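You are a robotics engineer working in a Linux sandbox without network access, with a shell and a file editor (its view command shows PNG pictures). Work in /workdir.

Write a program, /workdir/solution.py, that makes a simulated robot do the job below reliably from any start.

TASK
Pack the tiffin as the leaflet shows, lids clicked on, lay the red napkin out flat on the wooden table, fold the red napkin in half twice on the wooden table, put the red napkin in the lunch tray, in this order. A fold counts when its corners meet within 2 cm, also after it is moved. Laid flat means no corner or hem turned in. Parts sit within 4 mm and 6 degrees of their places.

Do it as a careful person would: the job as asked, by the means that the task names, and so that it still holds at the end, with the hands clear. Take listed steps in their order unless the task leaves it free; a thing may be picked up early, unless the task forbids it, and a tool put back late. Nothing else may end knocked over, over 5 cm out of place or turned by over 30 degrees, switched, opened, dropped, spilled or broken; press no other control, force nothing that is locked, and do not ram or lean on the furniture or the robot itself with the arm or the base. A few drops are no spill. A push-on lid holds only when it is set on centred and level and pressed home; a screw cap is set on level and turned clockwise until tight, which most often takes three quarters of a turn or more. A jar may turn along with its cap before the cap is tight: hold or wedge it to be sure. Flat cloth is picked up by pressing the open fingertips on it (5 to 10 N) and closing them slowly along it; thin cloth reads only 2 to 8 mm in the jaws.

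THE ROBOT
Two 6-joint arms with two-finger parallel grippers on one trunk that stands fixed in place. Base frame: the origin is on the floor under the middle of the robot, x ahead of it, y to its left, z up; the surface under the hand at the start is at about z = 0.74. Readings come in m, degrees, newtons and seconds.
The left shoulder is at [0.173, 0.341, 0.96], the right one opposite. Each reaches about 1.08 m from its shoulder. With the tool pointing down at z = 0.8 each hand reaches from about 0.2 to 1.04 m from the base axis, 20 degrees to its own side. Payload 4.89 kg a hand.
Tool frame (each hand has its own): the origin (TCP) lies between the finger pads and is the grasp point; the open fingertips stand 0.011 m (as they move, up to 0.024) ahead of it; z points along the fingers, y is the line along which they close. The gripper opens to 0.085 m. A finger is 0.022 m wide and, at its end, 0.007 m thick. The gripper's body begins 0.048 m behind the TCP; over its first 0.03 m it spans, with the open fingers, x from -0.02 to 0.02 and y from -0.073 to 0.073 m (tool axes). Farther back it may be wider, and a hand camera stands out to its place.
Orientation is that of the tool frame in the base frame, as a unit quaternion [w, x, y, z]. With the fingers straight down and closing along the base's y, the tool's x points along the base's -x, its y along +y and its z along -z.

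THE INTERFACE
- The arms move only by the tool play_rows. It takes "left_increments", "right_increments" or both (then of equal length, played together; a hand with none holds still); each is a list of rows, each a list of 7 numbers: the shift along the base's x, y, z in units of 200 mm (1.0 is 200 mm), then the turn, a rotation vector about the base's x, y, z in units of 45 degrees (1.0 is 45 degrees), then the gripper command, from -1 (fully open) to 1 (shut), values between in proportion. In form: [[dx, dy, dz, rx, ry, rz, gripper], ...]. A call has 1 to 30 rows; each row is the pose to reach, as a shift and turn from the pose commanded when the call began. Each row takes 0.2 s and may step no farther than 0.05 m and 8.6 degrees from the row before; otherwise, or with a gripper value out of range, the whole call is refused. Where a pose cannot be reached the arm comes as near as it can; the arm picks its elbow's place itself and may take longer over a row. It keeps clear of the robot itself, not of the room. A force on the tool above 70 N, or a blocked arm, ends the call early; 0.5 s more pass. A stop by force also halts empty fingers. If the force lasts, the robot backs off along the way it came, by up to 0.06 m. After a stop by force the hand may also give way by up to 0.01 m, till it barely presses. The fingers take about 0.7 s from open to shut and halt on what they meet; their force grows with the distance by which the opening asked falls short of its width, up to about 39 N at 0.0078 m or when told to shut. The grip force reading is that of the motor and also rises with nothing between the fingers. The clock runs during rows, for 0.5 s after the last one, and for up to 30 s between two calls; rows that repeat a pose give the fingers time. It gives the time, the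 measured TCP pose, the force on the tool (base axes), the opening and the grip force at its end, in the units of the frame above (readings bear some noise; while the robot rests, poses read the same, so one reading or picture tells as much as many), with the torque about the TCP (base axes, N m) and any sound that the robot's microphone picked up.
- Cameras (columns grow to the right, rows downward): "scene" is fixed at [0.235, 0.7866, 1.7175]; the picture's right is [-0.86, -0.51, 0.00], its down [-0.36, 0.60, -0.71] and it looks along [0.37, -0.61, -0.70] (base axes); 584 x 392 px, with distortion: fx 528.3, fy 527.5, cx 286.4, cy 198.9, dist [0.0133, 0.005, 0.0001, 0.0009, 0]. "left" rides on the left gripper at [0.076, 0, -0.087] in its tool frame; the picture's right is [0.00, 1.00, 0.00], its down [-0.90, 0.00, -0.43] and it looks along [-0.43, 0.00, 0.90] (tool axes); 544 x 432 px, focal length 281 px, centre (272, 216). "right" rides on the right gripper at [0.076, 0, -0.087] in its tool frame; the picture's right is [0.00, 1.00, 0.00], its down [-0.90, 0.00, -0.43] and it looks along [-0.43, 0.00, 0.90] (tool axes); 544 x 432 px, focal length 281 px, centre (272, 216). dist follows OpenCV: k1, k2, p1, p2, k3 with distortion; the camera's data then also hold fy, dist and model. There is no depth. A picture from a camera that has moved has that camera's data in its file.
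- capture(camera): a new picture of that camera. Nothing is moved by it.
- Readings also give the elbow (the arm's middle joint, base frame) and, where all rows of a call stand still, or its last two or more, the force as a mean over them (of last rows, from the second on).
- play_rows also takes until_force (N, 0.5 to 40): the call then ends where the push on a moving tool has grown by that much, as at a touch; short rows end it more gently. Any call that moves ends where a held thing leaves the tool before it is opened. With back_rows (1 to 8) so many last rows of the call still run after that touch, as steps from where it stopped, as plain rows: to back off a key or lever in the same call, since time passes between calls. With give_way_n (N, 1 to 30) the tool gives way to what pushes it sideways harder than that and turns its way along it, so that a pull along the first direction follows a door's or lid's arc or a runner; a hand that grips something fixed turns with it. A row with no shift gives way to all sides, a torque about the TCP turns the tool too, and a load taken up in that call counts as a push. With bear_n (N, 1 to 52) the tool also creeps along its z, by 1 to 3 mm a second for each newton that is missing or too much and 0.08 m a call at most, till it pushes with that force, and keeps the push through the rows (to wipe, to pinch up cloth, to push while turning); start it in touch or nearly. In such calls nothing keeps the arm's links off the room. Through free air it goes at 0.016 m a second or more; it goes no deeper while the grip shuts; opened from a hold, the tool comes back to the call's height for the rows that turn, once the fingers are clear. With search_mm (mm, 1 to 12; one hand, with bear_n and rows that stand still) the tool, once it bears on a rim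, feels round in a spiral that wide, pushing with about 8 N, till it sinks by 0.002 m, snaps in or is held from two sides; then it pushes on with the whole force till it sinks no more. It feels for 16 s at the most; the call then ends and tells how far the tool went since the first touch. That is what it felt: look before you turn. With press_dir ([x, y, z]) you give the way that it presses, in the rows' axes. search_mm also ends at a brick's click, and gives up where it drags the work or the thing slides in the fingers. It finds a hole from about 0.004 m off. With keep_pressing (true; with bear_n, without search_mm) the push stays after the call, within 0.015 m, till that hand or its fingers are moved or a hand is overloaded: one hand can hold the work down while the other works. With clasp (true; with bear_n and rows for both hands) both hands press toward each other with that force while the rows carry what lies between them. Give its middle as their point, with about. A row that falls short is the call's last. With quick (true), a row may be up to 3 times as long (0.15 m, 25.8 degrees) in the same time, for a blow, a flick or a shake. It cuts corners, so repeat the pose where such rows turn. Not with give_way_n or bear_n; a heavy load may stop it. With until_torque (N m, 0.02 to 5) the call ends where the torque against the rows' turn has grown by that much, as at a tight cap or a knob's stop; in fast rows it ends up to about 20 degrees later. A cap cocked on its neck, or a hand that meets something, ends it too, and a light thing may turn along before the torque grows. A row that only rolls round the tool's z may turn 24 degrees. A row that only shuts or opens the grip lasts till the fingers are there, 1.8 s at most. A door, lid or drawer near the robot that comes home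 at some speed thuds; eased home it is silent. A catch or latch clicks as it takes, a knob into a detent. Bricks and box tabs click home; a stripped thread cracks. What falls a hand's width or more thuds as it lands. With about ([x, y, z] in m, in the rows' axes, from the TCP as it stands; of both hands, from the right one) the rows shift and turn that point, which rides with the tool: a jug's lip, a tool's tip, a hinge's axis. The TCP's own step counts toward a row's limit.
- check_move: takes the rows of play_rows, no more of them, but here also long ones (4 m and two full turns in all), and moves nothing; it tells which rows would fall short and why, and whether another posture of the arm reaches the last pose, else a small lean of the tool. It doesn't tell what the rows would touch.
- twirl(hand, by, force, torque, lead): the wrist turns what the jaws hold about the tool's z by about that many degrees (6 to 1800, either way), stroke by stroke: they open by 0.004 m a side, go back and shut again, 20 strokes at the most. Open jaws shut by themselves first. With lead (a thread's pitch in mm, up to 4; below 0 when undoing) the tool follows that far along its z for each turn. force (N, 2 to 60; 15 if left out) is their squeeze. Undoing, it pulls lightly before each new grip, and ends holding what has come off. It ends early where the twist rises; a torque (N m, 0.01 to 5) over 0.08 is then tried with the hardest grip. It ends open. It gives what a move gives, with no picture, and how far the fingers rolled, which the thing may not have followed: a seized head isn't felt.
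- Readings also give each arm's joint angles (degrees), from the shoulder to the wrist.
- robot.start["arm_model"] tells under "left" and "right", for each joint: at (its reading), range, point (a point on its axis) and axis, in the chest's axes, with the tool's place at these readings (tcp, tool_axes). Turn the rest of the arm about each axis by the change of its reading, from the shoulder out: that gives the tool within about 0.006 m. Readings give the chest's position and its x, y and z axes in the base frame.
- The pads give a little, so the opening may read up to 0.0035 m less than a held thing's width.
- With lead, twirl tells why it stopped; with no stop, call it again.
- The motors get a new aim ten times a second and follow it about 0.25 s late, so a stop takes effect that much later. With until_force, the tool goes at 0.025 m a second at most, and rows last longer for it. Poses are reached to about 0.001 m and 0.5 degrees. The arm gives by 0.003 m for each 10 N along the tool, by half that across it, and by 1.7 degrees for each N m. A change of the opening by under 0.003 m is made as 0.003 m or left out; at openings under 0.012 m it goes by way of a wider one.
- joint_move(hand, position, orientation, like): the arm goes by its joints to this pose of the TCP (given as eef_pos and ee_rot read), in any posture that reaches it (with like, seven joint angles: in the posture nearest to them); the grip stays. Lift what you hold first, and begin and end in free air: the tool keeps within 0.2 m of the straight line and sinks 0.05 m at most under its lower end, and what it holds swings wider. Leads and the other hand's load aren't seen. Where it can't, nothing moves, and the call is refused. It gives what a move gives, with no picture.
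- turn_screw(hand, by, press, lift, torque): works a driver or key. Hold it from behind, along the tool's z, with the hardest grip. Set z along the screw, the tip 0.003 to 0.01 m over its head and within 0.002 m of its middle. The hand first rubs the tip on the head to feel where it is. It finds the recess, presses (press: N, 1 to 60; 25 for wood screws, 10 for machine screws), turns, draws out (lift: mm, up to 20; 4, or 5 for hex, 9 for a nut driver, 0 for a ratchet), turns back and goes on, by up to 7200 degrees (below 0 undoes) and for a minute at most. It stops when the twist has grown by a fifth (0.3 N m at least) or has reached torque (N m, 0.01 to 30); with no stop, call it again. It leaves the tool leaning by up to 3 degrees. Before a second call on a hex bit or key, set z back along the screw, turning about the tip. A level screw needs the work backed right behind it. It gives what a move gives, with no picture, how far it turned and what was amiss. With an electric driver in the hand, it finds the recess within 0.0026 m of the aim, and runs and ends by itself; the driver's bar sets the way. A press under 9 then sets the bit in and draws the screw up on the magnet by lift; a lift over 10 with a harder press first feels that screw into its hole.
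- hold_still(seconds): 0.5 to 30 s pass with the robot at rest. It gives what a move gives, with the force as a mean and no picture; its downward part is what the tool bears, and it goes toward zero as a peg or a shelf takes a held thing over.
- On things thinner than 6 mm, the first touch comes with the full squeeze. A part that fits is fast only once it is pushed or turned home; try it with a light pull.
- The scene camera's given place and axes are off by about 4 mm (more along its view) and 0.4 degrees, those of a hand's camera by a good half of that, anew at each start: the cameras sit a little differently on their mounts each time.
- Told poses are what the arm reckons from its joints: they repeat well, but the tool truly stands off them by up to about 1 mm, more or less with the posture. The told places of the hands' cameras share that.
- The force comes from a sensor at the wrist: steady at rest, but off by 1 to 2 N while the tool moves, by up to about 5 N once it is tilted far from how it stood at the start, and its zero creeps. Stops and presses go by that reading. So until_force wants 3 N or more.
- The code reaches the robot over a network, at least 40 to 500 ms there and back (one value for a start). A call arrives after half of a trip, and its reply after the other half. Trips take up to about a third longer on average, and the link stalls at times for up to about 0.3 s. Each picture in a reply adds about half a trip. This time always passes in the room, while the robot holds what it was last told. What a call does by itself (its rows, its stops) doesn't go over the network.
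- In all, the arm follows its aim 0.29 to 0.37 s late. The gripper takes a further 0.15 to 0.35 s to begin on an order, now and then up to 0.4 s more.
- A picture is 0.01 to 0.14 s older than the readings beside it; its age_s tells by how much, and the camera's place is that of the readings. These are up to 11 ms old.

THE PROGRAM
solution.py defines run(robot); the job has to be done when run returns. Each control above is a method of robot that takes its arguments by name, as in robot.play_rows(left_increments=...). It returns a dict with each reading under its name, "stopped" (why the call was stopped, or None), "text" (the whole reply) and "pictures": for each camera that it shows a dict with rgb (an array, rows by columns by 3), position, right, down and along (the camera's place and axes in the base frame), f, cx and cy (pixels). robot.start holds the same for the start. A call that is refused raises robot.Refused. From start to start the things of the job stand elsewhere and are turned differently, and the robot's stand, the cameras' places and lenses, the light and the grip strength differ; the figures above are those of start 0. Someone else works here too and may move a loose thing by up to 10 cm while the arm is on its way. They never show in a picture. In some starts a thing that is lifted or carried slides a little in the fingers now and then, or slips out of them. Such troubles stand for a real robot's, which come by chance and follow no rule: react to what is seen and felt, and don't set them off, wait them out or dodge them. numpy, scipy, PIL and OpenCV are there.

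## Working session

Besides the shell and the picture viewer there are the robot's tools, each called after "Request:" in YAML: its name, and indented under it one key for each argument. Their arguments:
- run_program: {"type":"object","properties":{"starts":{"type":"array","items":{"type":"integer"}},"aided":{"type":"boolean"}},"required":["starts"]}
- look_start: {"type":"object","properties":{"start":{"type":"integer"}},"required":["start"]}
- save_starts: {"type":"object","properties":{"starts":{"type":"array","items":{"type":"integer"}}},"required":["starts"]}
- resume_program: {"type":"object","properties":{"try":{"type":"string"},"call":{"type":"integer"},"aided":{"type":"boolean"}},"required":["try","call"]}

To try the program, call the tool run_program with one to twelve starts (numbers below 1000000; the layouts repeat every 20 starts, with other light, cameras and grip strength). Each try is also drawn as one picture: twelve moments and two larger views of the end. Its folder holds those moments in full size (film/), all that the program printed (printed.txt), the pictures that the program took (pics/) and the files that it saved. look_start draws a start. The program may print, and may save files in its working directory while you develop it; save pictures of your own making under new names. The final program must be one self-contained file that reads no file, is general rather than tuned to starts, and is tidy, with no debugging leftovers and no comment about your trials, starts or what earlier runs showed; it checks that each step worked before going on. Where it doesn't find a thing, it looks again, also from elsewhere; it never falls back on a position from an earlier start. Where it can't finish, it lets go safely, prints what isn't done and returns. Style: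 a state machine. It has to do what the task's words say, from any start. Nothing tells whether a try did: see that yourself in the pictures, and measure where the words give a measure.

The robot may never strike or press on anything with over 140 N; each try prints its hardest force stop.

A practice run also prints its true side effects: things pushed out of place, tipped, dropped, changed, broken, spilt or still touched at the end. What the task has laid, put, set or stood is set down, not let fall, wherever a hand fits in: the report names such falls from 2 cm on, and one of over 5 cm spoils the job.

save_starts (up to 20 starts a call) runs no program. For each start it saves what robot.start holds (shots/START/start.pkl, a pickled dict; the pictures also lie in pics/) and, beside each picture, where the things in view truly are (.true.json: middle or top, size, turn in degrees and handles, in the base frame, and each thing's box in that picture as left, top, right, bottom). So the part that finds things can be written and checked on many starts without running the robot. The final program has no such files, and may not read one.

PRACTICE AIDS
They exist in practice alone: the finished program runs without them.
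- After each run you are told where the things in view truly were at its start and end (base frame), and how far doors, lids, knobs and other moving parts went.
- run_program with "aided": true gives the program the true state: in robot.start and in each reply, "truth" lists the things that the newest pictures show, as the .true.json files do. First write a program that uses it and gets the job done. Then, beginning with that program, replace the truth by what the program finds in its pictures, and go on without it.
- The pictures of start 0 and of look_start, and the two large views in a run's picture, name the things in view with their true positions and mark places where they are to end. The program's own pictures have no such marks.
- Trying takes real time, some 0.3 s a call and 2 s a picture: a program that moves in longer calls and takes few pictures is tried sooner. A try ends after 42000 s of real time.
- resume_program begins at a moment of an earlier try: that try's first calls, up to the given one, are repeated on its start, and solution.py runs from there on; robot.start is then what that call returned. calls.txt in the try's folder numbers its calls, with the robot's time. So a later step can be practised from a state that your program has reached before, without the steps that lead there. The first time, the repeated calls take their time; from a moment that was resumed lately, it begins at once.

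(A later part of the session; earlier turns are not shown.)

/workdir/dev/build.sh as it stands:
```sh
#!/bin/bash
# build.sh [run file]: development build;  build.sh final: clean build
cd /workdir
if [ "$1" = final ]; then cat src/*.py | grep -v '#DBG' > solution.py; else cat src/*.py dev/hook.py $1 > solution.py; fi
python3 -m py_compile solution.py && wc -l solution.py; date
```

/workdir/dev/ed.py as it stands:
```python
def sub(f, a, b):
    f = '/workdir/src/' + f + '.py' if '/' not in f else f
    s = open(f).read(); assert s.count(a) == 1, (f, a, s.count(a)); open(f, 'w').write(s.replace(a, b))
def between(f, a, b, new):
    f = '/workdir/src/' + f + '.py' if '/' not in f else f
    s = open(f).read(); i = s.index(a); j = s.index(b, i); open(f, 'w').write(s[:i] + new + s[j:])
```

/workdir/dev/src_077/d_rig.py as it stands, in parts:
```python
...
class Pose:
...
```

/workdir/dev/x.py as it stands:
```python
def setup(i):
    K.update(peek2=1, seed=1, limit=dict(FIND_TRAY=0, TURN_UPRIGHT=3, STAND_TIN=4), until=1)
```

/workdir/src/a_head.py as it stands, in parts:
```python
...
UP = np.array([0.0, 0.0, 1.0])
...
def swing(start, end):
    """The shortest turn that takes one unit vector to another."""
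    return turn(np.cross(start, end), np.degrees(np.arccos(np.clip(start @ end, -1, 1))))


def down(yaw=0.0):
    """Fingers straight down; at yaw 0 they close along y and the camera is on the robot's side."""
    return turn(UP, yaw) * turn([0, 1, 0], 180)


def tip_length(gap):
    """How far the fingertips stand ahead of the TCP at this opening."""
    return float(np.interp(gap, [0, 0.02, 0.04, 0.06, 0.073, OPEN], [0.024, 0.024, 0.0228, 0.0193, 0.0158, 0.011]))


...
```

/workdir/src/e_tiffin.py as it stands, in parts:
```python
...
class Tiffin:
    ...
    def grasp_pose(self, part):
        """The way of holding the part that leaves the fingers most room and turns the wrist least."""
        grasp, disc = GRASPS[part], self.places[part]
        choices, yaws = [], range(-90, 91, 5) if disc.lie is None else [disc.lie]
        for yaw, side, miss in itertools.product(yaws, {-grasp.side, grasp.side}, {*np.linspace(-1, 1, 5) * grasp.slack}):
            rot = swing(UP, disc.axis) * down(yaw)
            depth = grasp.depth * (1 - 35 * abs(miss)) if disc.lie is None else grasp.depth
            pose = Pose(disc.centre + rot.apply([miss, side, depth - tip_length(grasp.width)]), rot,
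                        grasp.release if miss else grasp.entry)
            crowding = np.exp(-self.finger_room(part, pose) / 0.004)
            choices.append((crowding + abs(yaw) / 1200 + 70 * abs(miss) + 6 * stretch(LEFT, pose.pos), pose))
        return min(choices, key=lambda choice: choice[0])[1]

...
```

Request:
resume_program:
  try: "079_start14"
  call: 36
  aided: true

```text
start 14: the program ran to its end; ended at 135 s after 41 calls; force stops 0; side effects: none; picture: runs/084_start14/film.png
truly, at the start (base frame, m): bottom tiffin tin middle [0.676, 0.269, 0.771], turned -90.0 degrees; mini mayo tub middle [0.549, 0.452, 0.762], turned -115.0 degrees; cooling ring middle [0.681, 0.401, 0.758], turned -90.0 degrees; cutlet tin middle [0.814, 0.269, 0.773], turned -90.0 degrees; white tub lid middle [0.582, 0.325, 0.755], turned 83.0 degrees; tiffin lid middle [0.814, 0.399, 0.765], turned -90.0 degrees; red napkin middle [0.734, 0.007, 0.754], its own corners [[0.901, 0.091, 0.741], [0.894, -0.089, 0.744], [0.569, -0.078, 0.741], [0.573, 0.087, 0.742]], 40% lying open; wooden table top [0.892, 0.005, 0.74], turned -90.0 degrees; lunch tray top [0.691, -0.323, 0.744], turned -90.0 degrees; tiffin board middle [0.706, 0.333, 0.744], turned -90.0 degrees; lunch tray middle [0.691, -0.323, 0.749], turned -90.0 degrees
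truly, at the end (base frame, m): bottom tiffin tin middle [0.676, 0.269, 0.771], turned -90.0 degrees; mini mayo tub middle [0.677, 0.269, 0.766], turned -113.0 degrees; cooling ring middle [0.681, 0.401, 0.758], turned -90.0 degrees; cutlet tin middle [0.814, 0.269, 0.773], turned -90.0 degrees; white tub lid middle [0.582, 0.325, 0.755], turned 83.0 degrees; tiffin lid middle [0.814, 0.399, 0.765], turned -90.0 degrees; red napkin middle [0.734, 0.007, 0.754], its own corners [[0.901, 0.091, 0.741], [0.894, -0.089, 0.744], [0.569, -0.078, 0.741], [0.573, 0.087, 0.742]], 40% lying open; wooden table top [0.892, 0.005, 0.74], turned -90.0 degrees; lunch tray top [0.691, -0.323, 0.744], turned -90.0 degrees; tiffin board middle [0.706, 0.333, 0.744], turned -90.0 degrees; lunch tray middle [0.691, -0.323, 0.749], turned -90.0 degrees; tiffin leaflet middle [1.081, 0.125, 0.873], turned -90.0 degrees
REACHED
```

Request:
resume_program:
  try: "080_start15"
  call: 49
  aided: true

```text
start 15: the program ran to its end; ended at 212 s after 72 calls; force stops 0; side effects: none; picture: runs/085_start15/film.png
truly, at the start (base frame, m): bottom tiffin tin middle [0.576, 0.169, 0.771], turned -90.0 degrees; mini mayo tub middle [0.438, 0.098, 0.759], turned -68.0 degrees; cooling ring middle [0.581, 0.301, 0.758], turned -90.0 degrees; cutlet tin middle [0.714, 0.169, 0.773], turned -90.0 degrees; white tub lid middle [0.478, 0.334, 0.755], turned 176.0 degrees; tiffin lid middle [0.714, 0.299, 0.765], turned -90.0 degrees; red napkin middle [0.634, -0.093, 0.754], its own corners [[0.801, -0.009, 0.741], [0.794, -0.188, 0.744], [0.469, -0.178, 0.741], [0.473, -0.013, 0.742]], 40% lying open; wooden table top [0.793, -0.095, 0.74], turned -90.0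 degrees; lunch tray top [0.591, -0.423, 0.744], turned -90.0 degrees; lunch tray middle [0.591, -0.423, 0.749], turned -90.0 degrees; tiffin board middle [0.606, 0.233, 0.744], turned -90.0 degrees
truly, at the end (base frame, m): bottom tiffin tin middle [0.578, 0.17, 0.771], turned -90.0 degrees; mini mayo tub middle [0.577, 0.169, 0.766], turned -60.0 degrees; cooling ring middle [0.581, 0.301, 0.758], turned -90.0 degrees; cutlet tin middle [0.714, 0.169, 0.773], turned -90.0 degrees; white tub lid middle [0.478, 0.334, 0.755], turned 176.0 degrees; tiffin lid middle [0.714, 0.299, 0.765], turned -90.0 degrees; red napkin middle [0.634, -0.093, 0.754], its own corners [[0.801, -0.009, 0.741], [0.794, -0.188, 0.744], [0.469, -0.178, 0.741], [0.473, -0.013, 0.742]], 40% lying open; lunch tray top [0.591, -0.423, 0.744], turned -90.0 degrees; tiffin board middle [0.606, 0.233, 0.744], turned -90.0 degrees; lunch tray middle [0.591, -0.423, 0.749], turned -90.0 degrees; tiffin leaflet middle [0.981, 0.025, 0.873], turned -90.0 degrees
REACHED
```

```bash
cd /workdir && cat > dev/d.sh <<'E'
#!/bin/bash
cd /workdir; for n in "$@"; do for d in $(ls -dv runs/${n}_*); do echo "== $d"; grep -E " DROP|PEEK left|PEEK regrip .-70|^[^ ]" $d/log.txt | grep -v "slipped out" | sed -E "s/gap 0.*//; s/While (putting a part in the tiffin|looking at a part)//; s/mayo tub //; s/\(\[[^]]*\], //; s/ +/ /g" | tr '\n' ';' | cut -c1-900; done; done
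E
chmod +x dev/d.sh; dev/d.sh 081 082 083 084 085
```

```text
== runs/081_start0
 PEEK left 0) ;REACHED;
== runs/082_start18
: the is not to be seen;While turning a fallen part upright: the is not between the fingers;: the is not to be seen;While turning a fallen part upright: the is not between the fingers;: the is not to be seen;While turning a fallen part upright: the is not between the fingers;: the is not to be seen;STOPPED TURN_UPRIGHT;
== runs/083_start7
: the is not to be seen; PEEK left 0) ;REACHED;
== runs/084_start14
REACHED;
== runs/085_start15
 PEEK left 0) ;REACHED;
```

```bash
cd /workdir/dev && cat > e1.py <<'E'
from ed import *
between('e_tiffin', '        choices, yaws = [], range', '            crowding = ', '''        yaws, slack = (range(-90, 91, 5), grasp.slack) if disc.lie is None else ([disc.lie], 2 * grasp.slack)
        choices = []
        for yaw, side, miss in itertools.product(yaws, {-grasp.side, grasp.side}, np.linspace(-1, 1, 5) if slack else [0]):
            rot, depth = swing(UP, disc.axis) * down(yaw), grasp.depth * (1 - 0.25 * abs(miss))
            pose = Pose(disc.centre + rot.apply([miss * slack, side, depth - tip_length(grasp.width)]), rot,
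                        grasp.release if miss else grasp.entry)
''')
sub('e_tiffin', '70 * abs(miss)', '0.55 * abs(miss)')
E
python3 e1.py; cd ..; dev/build.sh dev/x.py; grep "PEEK left" runs/079_start19/log.txt | head -1 | cut -c1-100;  grep -v "^  pic" runs/081_start0/log.txt | sed -n '/STATE TURN_UP/,/slipped/p' | head -10 | cut -c1-170
```

```text
1898 solution.py
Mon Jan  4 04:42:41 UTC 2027
 PEEK left ([0.483, 0.286, 0.77], 90) gap 0.052 pic 24 call 71 [-7.9, 3.1, 0.0, 133.4, 136.5, 90.3, 
 STATE TURN_UPRIGHT 0 88.3 call 23
      t=91.2 l p=[0.6916, 0.2581, 0.8504] e=[-0.1 -0.2 -0.3] F=[0.5, 0.0, -0.3] g=0.0518/0.1    
      t=94.1 l p=[0.692, 0.2577, 0.8006] e=[ 0.3 -0.6 -0.1] F=[-0.1, -0.7, -0.8] g=0.0518/0.0 {'until_force': 4.0}   
      t=96.0 l p=[0.692, 0.2577, 0.8007] e=[ 0.3 -0.6  0. ] F=[0.1, -0.5, -0.3] g=0.0442/19.6    
      t=97.4 l p=[0.6918, 0.2578, 0.8474] e=[ 0.1 -0.5 -0.1] F=[-0.2, 0.4, -1.1] g=0.0442/20.1    
      t=100.3 l p=[0.5829, 0.3882, 0.8481] e=[ 0.  -0.2  0.6] F=[-0.6, -0.4, -1.4] g=0.0442/19.2    
      t=102.4 l p=[0.5896, 0.3875, 0.8474] e=[ 0.3  0.3 -0.1] F=[-0.1, 0.1, -0.4] g=0.0378/0.1    row 7 (left hand): the held thing left the tool; the commanded pose is n
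      t=103.3 l p=[0.5896, 0.3876, 0.8474] e=[ 0.3  0.4 -0.1] F=[-0.3, -0.1, -0.6] g=0.0387/0.0    
While turning a fallen part upright: the mayo tub slipped out of the fingers
 STATE TURN_UPRIGHT 0 123.2 call 43
```

Request:
resume_program:
  try: "076_start18"
  call: 30
  aided: true

```text
start 18: the program ran to its end; ended at 229 s after 94 calls; force stops 0; side effects: none; picture: runs/086_start18/film.png
truly, at the start (base frame, m): bottom tiffin tin middle [0.625, 0.214, 0.771], turned -91.0 degrees; mini mayo tub middle [0.501, 0.302, 0.762], turned 57.0 degrees; cooling ring middle [0.632, 0.346, 0.758], turned -91.0 degrees; cutlet tin middle [0.763, 0.212, 0.773], turned -91.0 degrees; white tub lid middle [0.488, 0.162, 0.752], turned -99.0 degrees; tiffin lid middle [0.765, 0.342, 0.765], turned -91.0 degrees; red napkin middle [0.684, -0.043, 0.754], its own corners [[0.851, 0.041, 0.741], [0.844, -0.139, 0.744], [0.519, -0.128, 0.741], [0.523, 0.037, 0.742]], 40% lying open; wooden table top [0.842, -0.045, 0.74], turned -90.0 degrees; lunch tray top [0.641, -0.373, 0.744], turned -90.0 degrees; tiffin board middle [0.656, 0.277, 0.744], turned -91.0 degrees; lunch tray middle [0.641, -0.373, 0.749], turned -90.0 degrees
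truly, at the end (base frame, m): bottom tiffin tin middle [0.625, 0.214, 0.771], turned -91.0 degrees; mini mayo tub middle [0.625, 0.213, 0.766], turned 49.0 degrees; cooling ring middle [0.632, 0.346, 0.758], turned -91.0 degrees; cutlet tin middle [0.763, 0.212, 0.773], turned -91.0 degrees; white tub lid middle [0.488, 0.162, 0.752], turned -99.0 degrees; tiffin lid middle [0.765, 0.342, 0.765], turned -91.0 degrees; red napkin middle [0.684, -0.043, 0.754], its own corners [[0.851, 0.041, 0.741], [0.844, -0.139, 0.744], [0.519, -0.128, 0.741], [0.523, 0.037, 0.742]], 40% lying open; wooden table top [0.842, -0.045, 0.74], turned -90.0 degrees; lunch tray top [0.641, -0.373, 0.744], turned -90.0 degrees; tiffin board middle [0.656, 0.277, 0.744], turned -91.0 degrees; lunch tray middle [0.641, -0.373, 0.749], turned -90.0 degrees; tiffin leaflet middle [1.031, 0.075, 0.873], turned -90.0 degrees
While looking at a part: the mayo tub is not to be seen
REACHED
```

```bash
cd /workdir && cat dev/build.sh && dev/build.sh final && wc -l solution.py && grep -n "DBG\|peek\|_truth\|truth" solution.py; cat dev/d.sh; dev/d.sh 086 | head -60
```

```text
#!/bin/bash
# build.sh [run file]: development build;  build.sh final: clean build
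cd /workdir
if [ "$1" = final ]; then cat src/*.py | grep -v '#DBG' > solution.py; else cat src/*.py dev/hook.py $1 > solution.py; fi
python3 -m py_compile solution.py && wc -l solution.py; date
1793 solution.py
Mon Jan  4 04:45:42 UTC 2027
1793 solution.py
#!/bin/bash
cd /workdir; for n in "$@"; do for d in $(ls -dv runs/${n}_*); do echo "== $d"; grep -E " DROP|PEEK left|PEEK regrip .-70|^[^ ]" $d/log.txt | grep -v "slipped out" | sed -E "s/gap 0.*//; s/While (putting a part in the tiffin|looking at a part)//; s/mayo tub //; s/\(\[[^]]*\], //; s/ +/ /g" | tr '\n' ';' | cut -c1-900; done; done
== runs/086_start18
: the is not to be seen; PEEK left 0) ;REACHED;
```

```bash
cd /workdir && sed -n 1,620p solution.py
```

```text
"""Packs the tiffin, lays the napkin out flat, folds it twice and puts it in the tray.

Lengths are in metres and in the base frame, angles in degrees, forces in newtons.
"""
import collections
import contextlib
import enum
import itertools
from dataclasses import dataclass, replace
from typing import Callable

import cv2
import numpy as np
from scipy import ndimage
from scipy.optimize import least_squares
from scipy.spatial.transform import Rotation

LEFT, RIGHT = 'left', 'right'
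TABLE = 0.740
BOARD = TABLE + 0.008
OPEN = 0.085
UP = np.array([0.0, 0.0, 1.0])
ARM_BASES = {LEFT: np.array([0.06, 0.42]), RIGHT: np.array([0.06, -0.42])}


class Trouble(Exception):
    """A step did not work out."""


# ---------------------------------------------------------------- geometry

def at(point, z):
    return np.array([point[0], point[1], z], float)


def length(vector):
    return float(np.linalg.norm(vector))


def unit(vector):
    return np.asarray(vector, float) / max(length(vector), 1e-9)


def heading(vector):
    return float(np.degrees(np.arctan2(vector[1], vector[0])))


def toward(angle):
    return np.array([np.cos(np.radians(angle)), np.sin(np.radians(angle)), 0.0])


def turn(axis, angle):
    return Rotation.from_rotvec(unit(axis) * angle, degrees=True)


def swing(start, end):
    """The shortest turn that takes one unit vector to another."""
    return turn(np.cross(start, end), np.degrees(np.arccos(np.clip(start @ end, -1, 1))))


def down(yaw=0.0):
    """Fingers straight down; at yaw 0 they close along y and the camera is on the robot's side."""
    return turn(UP, yaw) * turn([0, 1, 0], 180)


def tip_length(gap):
    """How far the fingertips stand ahead of the TCP at this opening."""
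    return float(np.interp(gap, [0, 0.02, 0.04, 0.06, 0.073, OPEN], [0.024, 0.024, 0.0228, 0.0193, 0.0158, 0.011]))


def stretch(hand, point):
    """How far a point lies beyond the easy reach of a hand that points straight down."""
    return max(0.0, length(point[:2] - ARM_BASES[hand]) - 0.84)


# ---------------------------------------------------------------- pictures

class View:
    """A hand camera's picture. What the fingers hide, or lies outside it, reads as NaN."""

    def __init__(self, picture, tcp, rot, gap, mount, gains):
        self.picture, self.tcp, self.rot = picture, tcp, rot
        self.remount(mount)
        self.raw = np.array(picture['rgb'], np.float32)
        self.balanced = cv2.GaussianBlur(np.float32(np.minimum(self.raw * gains, 255 * gains.min())), (0, 0), 0.7)
        hidden = self._fingers(gap)
        self.raw[hidden] = self.balanced[hidden] = np.nan

    def remount(self, mount):
        """Corrects the told camera pose by a shift and a turn in the camera's own axes."""
        axes = np.column_stack([self.picture[key] for key in ('right', 'down', 'along')])
        self.origin = np.asarray(self.picture['position']) + axes @ mount[:3]
        self.axes = axes @ Rotation.from_rotvec(mount[3:]).as_matrix()

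    def _fingers(self, gap):
        inner, tip = gap / 2 - 0.002, tip_length(gap) + 0.002
        sections = [(tip, 0.013, inner, inner + 0.011), (tip - 0.036, 0.013, inner, inner + 0.019),
                    (tip - 0.056, 0.020, inner * 0.7, inner + 0.032), (-0.07, 0.020, 0.0, 0.075)]
        mask = np.zeros(self.raw.shape[:2], np.uint8)
        for side in (-1, 1):
            for pair in zip(sections, sections[1:]):
                box = [[x, side * y, z] for z, half, *span in pair for x in (-half, half) for y in span]
                outline = self.pixels(self.tcp + self.rot.apply(box))
                cv2.fillConvexPoly(mask, cv2.convexHull(outline.astype(np.int32)), 1)
        return mask > 0

    def pixels(self, points):
        local = (points - self.origin) @ self.axes
        depth = np.maximum(local[..., 2:], 1e-3)
        return local[..., :2] / depth * self.picture['f'] + [self.picture['cx'], self.picture['cy']]

    def on_plane(self, pixels, point, normal):
        """Where the pixels' rays meet a plane."""
        flat = (pixels - [self.picture['cx'], self.picture['cy']]) / self.picture['f']
        rays = np.column_stack([flat, np.ones(len(flat))]) @ self.axes.T
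        return self.origin + rays * ((point - self.origin) @ normal / (rays @ normal))[:, None]

    def colours(self, points, raw=False):
        pixels = self.pixels(points).astype(np.float32).reshape(-1, points.shape[-2], 2)
        rgb = cv2.remap(self.raw if raw else self.balanced, pixels, None, cv2.INTER_LINEAR, borderValue=(np.nan,) * 3)
        return rgb.reshape(points.shape)


class Camera:
    """What is learnt about a hand camera: how it sits on its mount, and its colour cast."""
    WOOD = np.array([1.0, 0.82, 0.62])

    def __init__(self):
        self.mount = np.zeros(6)
        self.wood_sum = self.WOOD.copy()

    def view(self, picture, tcp, rot, gap):
        colours = np.asarray(picture['rgb'], float)[::3, ::3].reshape(-1, 3)
        r, g, b = colours.T
        wood = colours[(r > 120) & (r < 245) & (g > 0.68 * r) & (g < r) & (b > 0.35 * r) & (b < 0.85 * g)]
        if len(wood):
            self.wood_sum += len(wood) * np.median(wood / wood[:, :1], 0)
        gains = self.WOOD / self.wood_sum
        return View(picture, tcp, rot, gap, self.mount, gains / gains[1])


def plan_grid(centre, half, step):
    """A level square of points; its rows run along x and its columns along y."""
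    ticks = np.arange(-half, half + step / 2, step)
    return centre + np.stack(np.meshgrid(ticks, ticks, 0.0, indexing='ij'), -1)[:, :, 0]


def grey(rgb):
    return rgb.mean(-1)


def white(rgb):
    return rgb.min(-1)


def blue(rgb):
    return rgb[..., 2]


def yellow(rgb):
    return np.minimum(rgb[..., 0], rgb[..., 1]) - rgb[..., 2]


def lemon(rgb):
    """Above zero for yellows, below for wood and browns."""
    return 2.5 * rgb[..., 1] - 1.5 * rgb[..., 0] - rgb[..., 2]


def deep_yellow(rgb):
    return (lemon(rgb) > 0) & (yellow(rgb) > 0.4 * rgb[..., 0])


def orange(rgb):
    return rgb[..., 0] - rgb[..., 1]


def cyan(rgb):
    return np.minimum(rgb[..., 1], rgb[..., 2]) - rgb[..., 0]


def navy(rgb):
    return rgb[..., 2] - np.maximum(rgb[..., 0], rgb[..., 1]) - np.abs(rgb[..., 0] - rgb[..., 1])


def patch_corners(grid, mask):
    """The corners of the rectangle round the largest patch of a plan mask; None if there is none."""
    mask = ndimage.binary_opening(mask, np.ones((2, 2)))
    labels, count = ndimage.label(ndimage.binary_dilation(mask))
    if not count:
        return None
    largest = mask & (labels == np.bincount(labels[mask]).argmax())
    return cv2.boxPoints(cv2.minAreaRect(grid[largest][:, :2].astype(np.float32))).astype(float)


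def depth_inside(corners, point):
    """How far a point lies inside an outline; below zero outside it."""
    return cv2.pointPolygonTest(np.float32(corners)[:, :2].copy(), (float(point[0]), float(point[1])), True)


# ---------------------------------------------------------------- finding the tiffin's parts

@dataclass
class Disc:
    """Where a round part is: the middle of its rim and the way its axis points."""
    centre: np.ndarray
    axis: np.ndarray
    fallen: int = 0     # the quarter turns by which it has fallen over; centre and axis then tell where to grip it
    lie: float = None   # the heading along which it lies on its side

    @property
    def tilt(self):
        return float(np.degrees(np.arccos(min(self.axis[2], 1.0))))

    def spokes(self, count):
        angles = np.linspace(0, 2 * np.pi, count, endpoint=False)
        return swing(UP, self.axis).apply(np.column_stack([np.cos(angles), np.sin(angles), 0 * angles]))

    def numbers(self):
        return np.r_[self.centre, self.axis[:2] / self.axis[2]]

    @staticmethod
    def of(numbers):
        return Disc(np.array(numbers[:3]), unit([numbers[3], numbers[4], 1.0]))


def bright_line(channel):
    return lambda inside, on, outside: channel(on) - (channel(inside) + channel(outside)) / 2


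def bright_face(channel):
    return lambda inside, on, outside: channel(inside) - channel(outside)


def any_border(inside, on, outside):
    return np.abs(inside - outside).max(-1)


@dataclass(frozen=True)
class Circle:
    """A round edge of a part."""
    radius: float
    edge: Callable      # how much the colours inside, on and outside it look like this edge
    width: float = 0.0  # how far to each side those colours are taken, at the least


@dataclass(frozen=True)
class Part:
    name: str
    radius: float       # of its rim
    height: float       # of that rim over the part's foot
    circles: tuple      # the edges that are traced
    cue: Callable       # what the rim looks like from afar
    suits: Callable     # whether the colours at fractions of the radius are this part's
    lean: float         # the greatest tilt that is looked for


STEEL_RIM = (Circle(0.0518, any_border), Circle(0.0494, any_border))
TIN = Part('bottom tin', 0.0507, 0.046, STEEL_RIM, bright_line(white),
           lambda band: band(orange, 0, 0.8, 75) < 32 and band(navy, 0, 0.5, 95) < 30, 12)
TUB = Part('mayo tub', 0.0205, 0.028, (Circle(0.02045, bright_line(yellow), 0.0022),), bright_line(yellow),
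           lambda band: band(lemon, 0.95, 1.05) > 15 and band(lemon, 0, 0.6) > -15, 30)
OVERTURNED_TUB = replace(TUB, circles=(Circle(0.021, any_border),))
TUB_LID = Part('tub lid', 0.0255, 0.012, (Circle(0.0256, bright_face(white)),), bright_face(white),
               lambda band: band(white, 0, 0.85, 5) > max(100, 0.6 * band(grey, 0, 0.85, 80))
               and band(lemon, 0, 0.9, 70) < 15, 30)
RING = Part('cooling ring', 0.047, 0.019, (Circle(0.0469, bright_face(cyan), 0.0015),), bright_face(cyan),
            lambda band: band(cyan, 0.7, 0.95, 75) > 40, 18)
SUNK_RING = Part('cooling ring', 0.046, 0.019, (Circle(0.0453, bright_face(blue)),), bright_face(blue),
                 lambda band: band(cyan, 0.7, 0.95, 75) > 20, 6)
CUTLET_TIN = Part('cutlet tin', 0.0507, 0.050, STEEL_RIM, bright_line(white),
                  lambda band: band(orange, 0, 0.8, 75) > 32, 12)
LID = Part('tiffin lid', 0.052, 0.0085, (Circle(0.052, any_border),), any_border,
           lambda band: band(navy, 0, 0.5, 90) > 30, 12)
EDGE_CONTRAST = 6.0


def pixel_size(view, point):
    return length(view.origin - point) / view.picture['f']


def colours_suit(view, part, disc):
    def band(channel, inner, outer, percentile=50):
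        radii = part.radius * np.sqrt(np.linspace(inner ** 2, outer ** 2, 6))
        values = channel(view.colours(disc.centre + radii[:, None, None] * disc.spokes(24)))
        return np.nanpercentile(values, percentile) if np.isfinite(values).any() else np.nan
    return bool(part.suits(band))


def looks_hollow(views, part, disc):
    """Whether the part shows the inner edge of a wall, as it does with its open side up."""
    points = disc.centre + part.radius * np.linspace(0.7, 0.95, 8)[:, None, None] * disc.spokes(24)
    colours = np.hstack([view.colours(points) for view in views])
    return np.nanmedian(np.abs(colours[2:] - colours[:-2]).max((0, 2))) > 20


def lying_tub(view, around, reach):
    """Where to grip a tub that shows as a yellow oblong near a point, with the oblong's proportion; else None."""
    grid = plan_grid(at(around, BOARD + TUB.radius), reach, 0.001)
    corners = patch_corners(grid, deep_yellow(view.colours(grid)))
    if corners is None:
        return None
    along, across = sorted([corners[1] - corners[0], corners[2] - corners[1]], key=length)
    if length(along) < 0.02 or not 0.036 < length(across) < 0.062:
        return None
    centre = view.origin + (at(corners.mean(0), grid[0, 0, 2]) - view.origin) * 0.043 / length(across)
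    grip = Disc(at(centre, max(centre[2] + 0.006, TABLE + TUB.height)), UP, 1, (heading(along) + 90) % 180 - 90)
    return grip, length(along) / length(across)


def likely_places(view, part, around, reach, most=4):
    """Spots within reach of a point that have rim-like edges all round them, the best first."""
    step = 0.002
    grid = plan_grid(around, reach + part.radius + 0.01, step)
    slack = cv2.getStructuringElement(cv2.MORPH_ELLIPSE, (3, 3))
    plan, width = view.colours(grid), max(0.0022, 1.8 * pixel_size(view, around))

    def shifted(image, offset):
        matrix = np.float32([[1, 0, -offset[1] / step], [0, 1, -offset[0] / step]])
        return cv2.warpAffine(image, matrix, grid.shape[:2], borderMode=cv2.BORDER_REPLICATE)

    votes = 0
    for spoke in Disc(around, UP).spokes(32):
        strength = part.cue(shifted(plan, -width * spoke), plan, shifted(plan, width * spoke))
        vote = np.nan_to_num(np.clip(strength / (3 * EDGE_CONTRAST), 0, 1), nan=0.25).astype(np.float32)
        votes = votes + shifted(cv2.dilate(vote, slack), part.radius * spoke) / 32
    votes = cv2.GaussianBlur(votes, (0, 0), 0.7) * (np.linalg.norm(grid - around, axis=-1) <= reach)
    peaks = (votes == ndimage.maximum_filter(votes, 11)) & (votes > 0.3)
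    places = (Disc(place, UP) for place in grid[peaks][np.argsort(-votes[peaks])])
    return [place for place in places if colours_suit(view, part, place)][:most]


def outline(view, circle, disc, count):
    """Points on an edge, and steps of one pixel across it."""
    spokes = disc.spokes(count)
    points = disc.centre + circle.radius * spokes
    pixels_per_mm = np.linalg.norm(view.pixels(points + 0.001 * spokes) - view.pixels(points), axis=-1)
    return points, 0.001 * spokes / pixels_per_mm[:, None]


def edge_strength(view, circle, points, across):
    across = across * np.maximum(1.3, circle.width / np.linalg.norm(across, axis=-1, keepdims=True))
    return circle.edge(view.colours(points - across), view.colours(points), view.colours(points + across))


def around_pose(guess, slack, step, lean, heights=(0.0,)):
    """Shifts and tilts of a guess."""
    centres = np.vstack([plan_grid(guess.centre + z * UP, slack, step).reshape(-1, 3) for z in heights])
    return centres, [guess.axis] + [turn(toward(way), tilt).apply(guess.axis) for tilt in np.arange(6, lean + 1, 6)
                                    for way in np.arange(0, 360, 60 if tilt < 10 else 30)]


def likely_poses(views, part, centres, axes):
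    """For each axis the middle that puts the part's outline best on edges; the best of these first."""
    scored, middle = [], centres.mean(0)
    for axis in axes:
        strengths = []
        for view, circle in itertools.product(views, part.circles):
            points, across = outline(view, circle, Disc(middle, axis), 32)
            strengths.append(edge_strength(view, circle, (centres - middle)[:, None] + points, across))
        votes = np.tanh(np.nan_to_num(np.hstack(strengths), nan=EDGE_CONTRAST) / (3 * EDGE_CONTRAST))
        scores = votes.mean(-1) - 0.05 * length(axis - axes[0])
        scored.append((scores.max(), Disc(centres[scores.argmax()], axis)))
    return [disc for _, disc in sorted(scored, key=lambda entry: -entry[0])]


def trace(view, part, disc):
    """The edges next to the part's outline: their pixels and radii, and at how many points they were sought."""
    offsets = np.linspace(-3, 3, 41)
    pixels, radii, sought = [], [], 0
    for circle in part.circles:
        points, across = outline(view, circle, disc, 60)
        probes = points[:, None] + offsets[:, None] * across[:, None]
        strength = edge_strength(view, circle, probes, across[:, None])
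        seen = np.isfinite(strength).all(-1)
        strength = ndimage.gaussian_filter1d(np.nan_to_num(strength), 3, mode='nearest')
        peaks = (strength == ndimage.maximum_filter1d(strength, 9)) & (strength > EDGE_CONTRAST) & (np.abs(offsets) < 2.6)
        good = seen & peaks.any(-1)
        pixels.append(view.pixels(probes[good, np.where(peaks, np.abs(offsets), np.inf)[good].argmin(-1)]))
        radii += [circle.radius] * good.sum()
        sought += max(seen.sum(), 0.55 * len(seen))
    return np.vstack(pixels), np.array(radii), sought


def misses(view, disc, traced):
    """By how many pixels the traced edges miss the outline of a part in this pose."""
    pixels, radii, _ = traced
    spokes = view.on_plane(pixels, disc.centre, disc.axis) - disc.centre
    lengths = np.linalg.norm(spokes, axis=-1)
    on_outline = view.pixels(disc.centre + spokes * (radii / lengths)[:, None])
    return np.sign(lengths - radii) * np.linalg.norm(pixels - on_outline, axis=-1)


def agreement(views, part, disc):
    """The share of the part's outline that lies on edges, in the view where that is least."""
    traces = [(view, trace(view, part, disc)) for view in views]
    return float(min(np.sum(np.abs(misses(view, disc, traced)) < 0.9) / traced[2] for view, traced in traces))


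def softened(errors):
    """Errors in pixels, weighed so that stray edges count for little."""
    return errors / np.sqrt(0.2 + 0.3 * errors ** 2)


def fit_pose(views, part, disc, prior=None, spread=(1, 1, 0.01, 1, 1)):
    """Fits the part's outline in all views. Gives its pose and how well the views agree with it."""
    expected = (prior or disc).numbers()
    for _ in range(3):
        traces = [(view, trace(view, part, disc)) for view in views]

        def errors(numbers):
            found = [softened(misses(view, Disc.of(numbers), traced)) for view, traced in traces]
            return np.concatenate(found + [(numbers - expected) / spread])

        disc = Disc.of(least_squares(errors, disc.numbers(), x_scale=[1, 1, 1, 30, 30], max_nfev=10).x)
    return disc, agreement(views, part, disc)


def best_fit(views, part, tries, spread, prior=None):
    """Fits from the likeliest of the middles and axes to try, and keeps the fit that agrees best."""
    fits = [fit_pose(views, part, disc, prior, spread) for disc in likely_poses(views, part, *tries)[:4]]
    return next(fit for fit in fits if fit[1] > max(share for _, share in fits) - 0.05)


def spot(view, part, around, reach):
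    """The part's pose as one picture shows it within reach of a point, and how well it fits; or None and zero."""
    best, best_share = None, 0.0
    for place in likely_places(view, part, around, reach):
        tries = around_pose(place, 0.005, max(0.001, pixel_size(view, around) * 0.8), part.lean)
        disc, share = best_fit([view], part, tries, (1, 1, 0.003, 0.1, 0.1))
        if share > max(best_share, 0.55) and disc.tilt < part.lean + 10 and colours_suit(view, part, disc):
            best, best_share = disc, share
    return best, best_share


def close_fit(views, part, guess):
    """The part's pose near a guess, and how well it fits. It is level unless a tilt fits the views clearly better."""
    centres, axes = around_pose(guess, 0.003, 0.001, 12, np.arange(-0.008, 0.009, 0.002))
    tilted = best_fit(views, part, (centres, axes), (1, 1, 0.01, 1, 1))
    level = best_fit(views, part, (centres, [UP]), (1, 1, 0.01, 0.005, 0.005))
    gain = np.mean([agreement([view], part, tilted[0]) - agreement([view], part, level[0]) for view in views])
    return tilted if gain > 0.09 else level


def fit_mount(views, part, discs):
    """How the camera sits on the hand, from pictures of one part on the board taken from several sides."""
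    spread = np.array([0.003] * 3 + [0.003] * 3)
    numbers = np.r_[np.zeros(6), np.mean([disc.numbers() for disc in discs], 0)]
    for _ in range(3):
        traces = [(view, trace(view, part, disc)) for view, disc in zip(views, discs)]

        def errors(trial):
            for view in views:
                view.remount(trial[:6])
            found = [softened(misses(view, Disc.of(trial[6:]), traced)) / 2 for view, traced in traces]
            return np.concatenate(found + [trial[:6] / spread, [(trial[8] - BOARD - part.height) / 0.0005]])

        if not numbers[:6].any():
            # Where the views disagree about the part's middle gives a first guess at the camera's shift.
            rows = np.vstack([np.hstack([-view.axes, np.eye(3)[:, :2]]) for view in views])
            seen = np.concatenate([disc.centre - (BOARD + part.height) * UP for disc in discs])
            numbers[[0, 1, 2, 6, 7]], numbers[8] = np.linalg.lstsq(rows, seen, rcond=None)[0], BOARD + part.height
        numbers = least_squares(errors, numbers, x_scale=[1] * 9 + [30, 30]).x
        errors(numbers)
        discs = [Disc.of(numbers[6:])] * len(views)
    return numbers[:6], discs[0]


# ---------------------------------------------------------------- moving the arms

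@dataclass
class Pose:
    pos: np.ndarray
    rot: Rotation
    gap: float

    def shifted(self, shift):
        return Pose(self.pos + shift, self.rot, self.gap)

    def at_height(self, z):
        return Pose(at(self.pos, z), self.rot, self.gap)

    def upright(self):
        return Pose(self.pos, swing(self.rot.apply(-UP), UP) * self.rot, self.gap)

    def opened(self, gap):
        return Pose(self.pos, self.rot, gap)


class Rig:
    """Moves the hands to absolute poses, and keeps the latest readings and sounds."""

    def __init__(self, robot):
        self.robot, self.readings = robot, robot.start
        self.cameras = {LEFT: Camera(), RIGHT: Camera()}
        self.aims = {hand: Pose(self.pos(hand), self.rot(hand), min(self.gap(hand), OPEN)) for hand in self.cameras}
        self.sounds = ''

    def pos(self, hand):
        return np.array(self.readings[hand + '_eef_pos'], float)

    def rot(self, hand):
        return Rotation.from_quat(np.roll(self.readings[hand + '_ee_rot'], -1))

    def gap(self, hand):
        return float(self.readings[hand + '_finger_gap'])

    def force(self, hand):
        return np.array(self.readings[hand + '_contact_force'], float)

    def here(self, hand):
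        return Pose(self.pos(hand), self.rot(hand), self.aims[hand].gap)

    def look(self, hand):
        reply = self.robot.capture(camera=hand)
        return self.cameras[hand].view(reply['pictures'][hand], self.pos(hand), self.rot(hand), self.gap(hand))

    def _row(self, hand, goal, share):
        aim = self.aims[hand]
        shift, twist = (goal.pos - aim.pos) / 0.2, (goal.rot * aim.rot.inv()).as_rotvec(degrees=True) / 45
        grip = 1 - 2 * (aim.gap + share * (goal.gap - aim.gap)) / OPEN
        return [float(value) for value in (*shift * share, *twist * share, np.clip(grip, -1, 1))]

    def first_in_reach(self, choices, goals_for):
        """The first choice whose goals the arms can reach from where they are."""
        for choice in choices:
            rows = {hand + '_increments': [self._row(hand, goal, share) for share in (0.5, 1)]
                    for hand, goal in goals_for(choice).items()}
            if 'fall short' not in self.robot.check_move(**rows)['text']:
                return choice
        raise Trouble('the place is out of reach')

    def play(self, goals, step=0.045, rows=1, hold=0, **options):
        """Moves the hands together on straight lines. Gives the reason if the robot stopped early."""
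        while True:
            count = rows
            for hand, goal in goals.items():
                angle = np.degrees((goal.rot * self.aims[hand].rot.inv()).magnitude())
                count = max(count, int(np.ceil(max(length(goal.pos - self.aims[hand].pos) / step, angle / 8.4))))
            now = min(count, 30 - hold)
            shares = [row / count for row in range(1, now + 1)] + [now / count] * hold
            self.readings = self.robot.play_rows(**options, **{
                hand + '_increments': [self._row(hand, goal, share) for share in shares] for hand, goal in goals.items()})
            self.sounds += str(self.readings.get('heard', ''))
            for hand, goal in goals.items():
                on_goal = length(self.pos(hand) - goal.pos) < 0.0015 and (self.rot(hand) * goal.rot.inv()).magnitude() < 0.015
                as_told = on_goal and not self.readings['stopped'] and 'bear_n' not in options
                self.aims[hand] = goal if as_told else self.here(hand).opened(goal.gap)
            if self.readings['stopped'] or now == count:
                return self.readings['stopped']

    def move(self, goals, step=0.045, within=0.004):
        """Moves through free air and makes sure that the hands arrive."""
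        for _ in range(3):
            stopped = self.play(goals, step)
            if stopped and 'left the tool' not in stopped:
                raise Trouble('a hand met something on its way')
            if not stopped and all(length(self.pos(hand) - goal.pos) < within for hand, goal in goals.items()):
                return
        raise Trouble('a hand cannot get to where it should')

    def travel(self, goals, clear, step=0.045, within=0.004):
        """Goes up to a clear height, across, and down again."""
        low = {hand: self.aims[hand].at_height(clear) for hand in goals if self.pos(hand)[2] < clear - 0.01}
        if low:
            self.move(low, min(step, 0.03), within=max(within, 0.03))
        if any(goal.pos[2] < clear - 0.01 for goal in goals.values()):
            self.move({hand: goal.at_height(max(goal.pos[2], clear)) for hand, goal in goals.items()}, step, 0.05)
        self.move(goals, step, within)

    def feel(self, goals, force=4.0, step=0.004):
        """Moves slowly until the goal or a touch. Says whether it touched."""
        return bool(self.play(goals, step, until_force=force))

    def grip(self, hands, gap, rows=1, **options):
        self.play({hand: self.aims[hand].opened(gap) for hand in hands}, rows=rows, hold=1, **options)

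    def press(self, hands, force, rows=5, **options):
        self.play({hand: self.aims[hand] for hand in hands}, rows=rows, bear_n=force, press_dir=[0, 0, -1], **options)


# ---------------------------------------------------------------- packing the tiffin

@dataclass(frozen=True)
class Grasp:
    entry: float        # opening on the way down
    squeeze: float      # opening asked for to hold the part
    width: float        # what the jaws then read
    leeway: float       # by how much that reading may differ
    release: float      # opening that lets it go
    depth: float        # of the fingertips under the traced rim
    seat: float         # height of that rim over the bottom tin's rim, once the part is in its place
    top: float = 0.0    # of the part's highest point over the traced rim
    side: float = 0.0   # of the jaws from the part's axis
    slack: float = 0.0  # by how much the jaws may miss that axis where room is short


GRASPS = {
    TIN: Grasp(0.024, 0.0, 0.0042, 0.0027, 0.018, 0.018, 0.0, side=0.0505),
    TUB: Grasp(0.060, 0.039, 0.0437, 0.0027, 0.052, 0.015, -0.015, slack=0.008),
    TUB_LID: Grasp(0.066, 0.047, 0.0517, 0.0027, 0.059, 0.0085, -0.0095, top=0.0015, slack=0.006),
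    RING: Grasp(0.016, 0.048, 0.047, 0.005, 0.028, 0.0045, -0.023, top=0.002),
    CUTLET_TIN: Grasp(0.022, 0.0, 0.0042, 0.0027, 0.018, 0.018, 0.043, side=0.0505),
    LID: Grasp(0.050, 0.0, 0.026, 0.003, 0.045, -0.011, 0.0455, top=0.026),
}
FINGER = [(0.008, 0.0), (0.012, 0.015), (0.015, 0.03), (0.032, 0.05)]  # its thickness, so far back from its tip
CAMERA_CORNER = [0.1, 0.0, -0.065]  # in the tool's axes
COVERS = (CUTLET_TIN, LID)
LOOKOUTS = [(0.52, 0.27, 1.10), (0.55, 0.40, 1.05), (0.55, 0.14, 1.05), (0.72, 0.36, 1.02), (0.72, 0.18, 1.02),
            (0.42, 0.30, 1.02), (0.60, -0.02, 1.08), (0.60, 0.55, 1.08)]
ROLL_YAW = 105  # the way in which the wrist leans to roll a part over: to the left, off the board
CLICKS = ('snap', 'click')


class Tiffin:
    """Packs the tiffin with the left hand."""

    def __init__(self, rig):
        self.rig = rig
        self.places = {}    # part: where it was last seen
        self.packed = []
```

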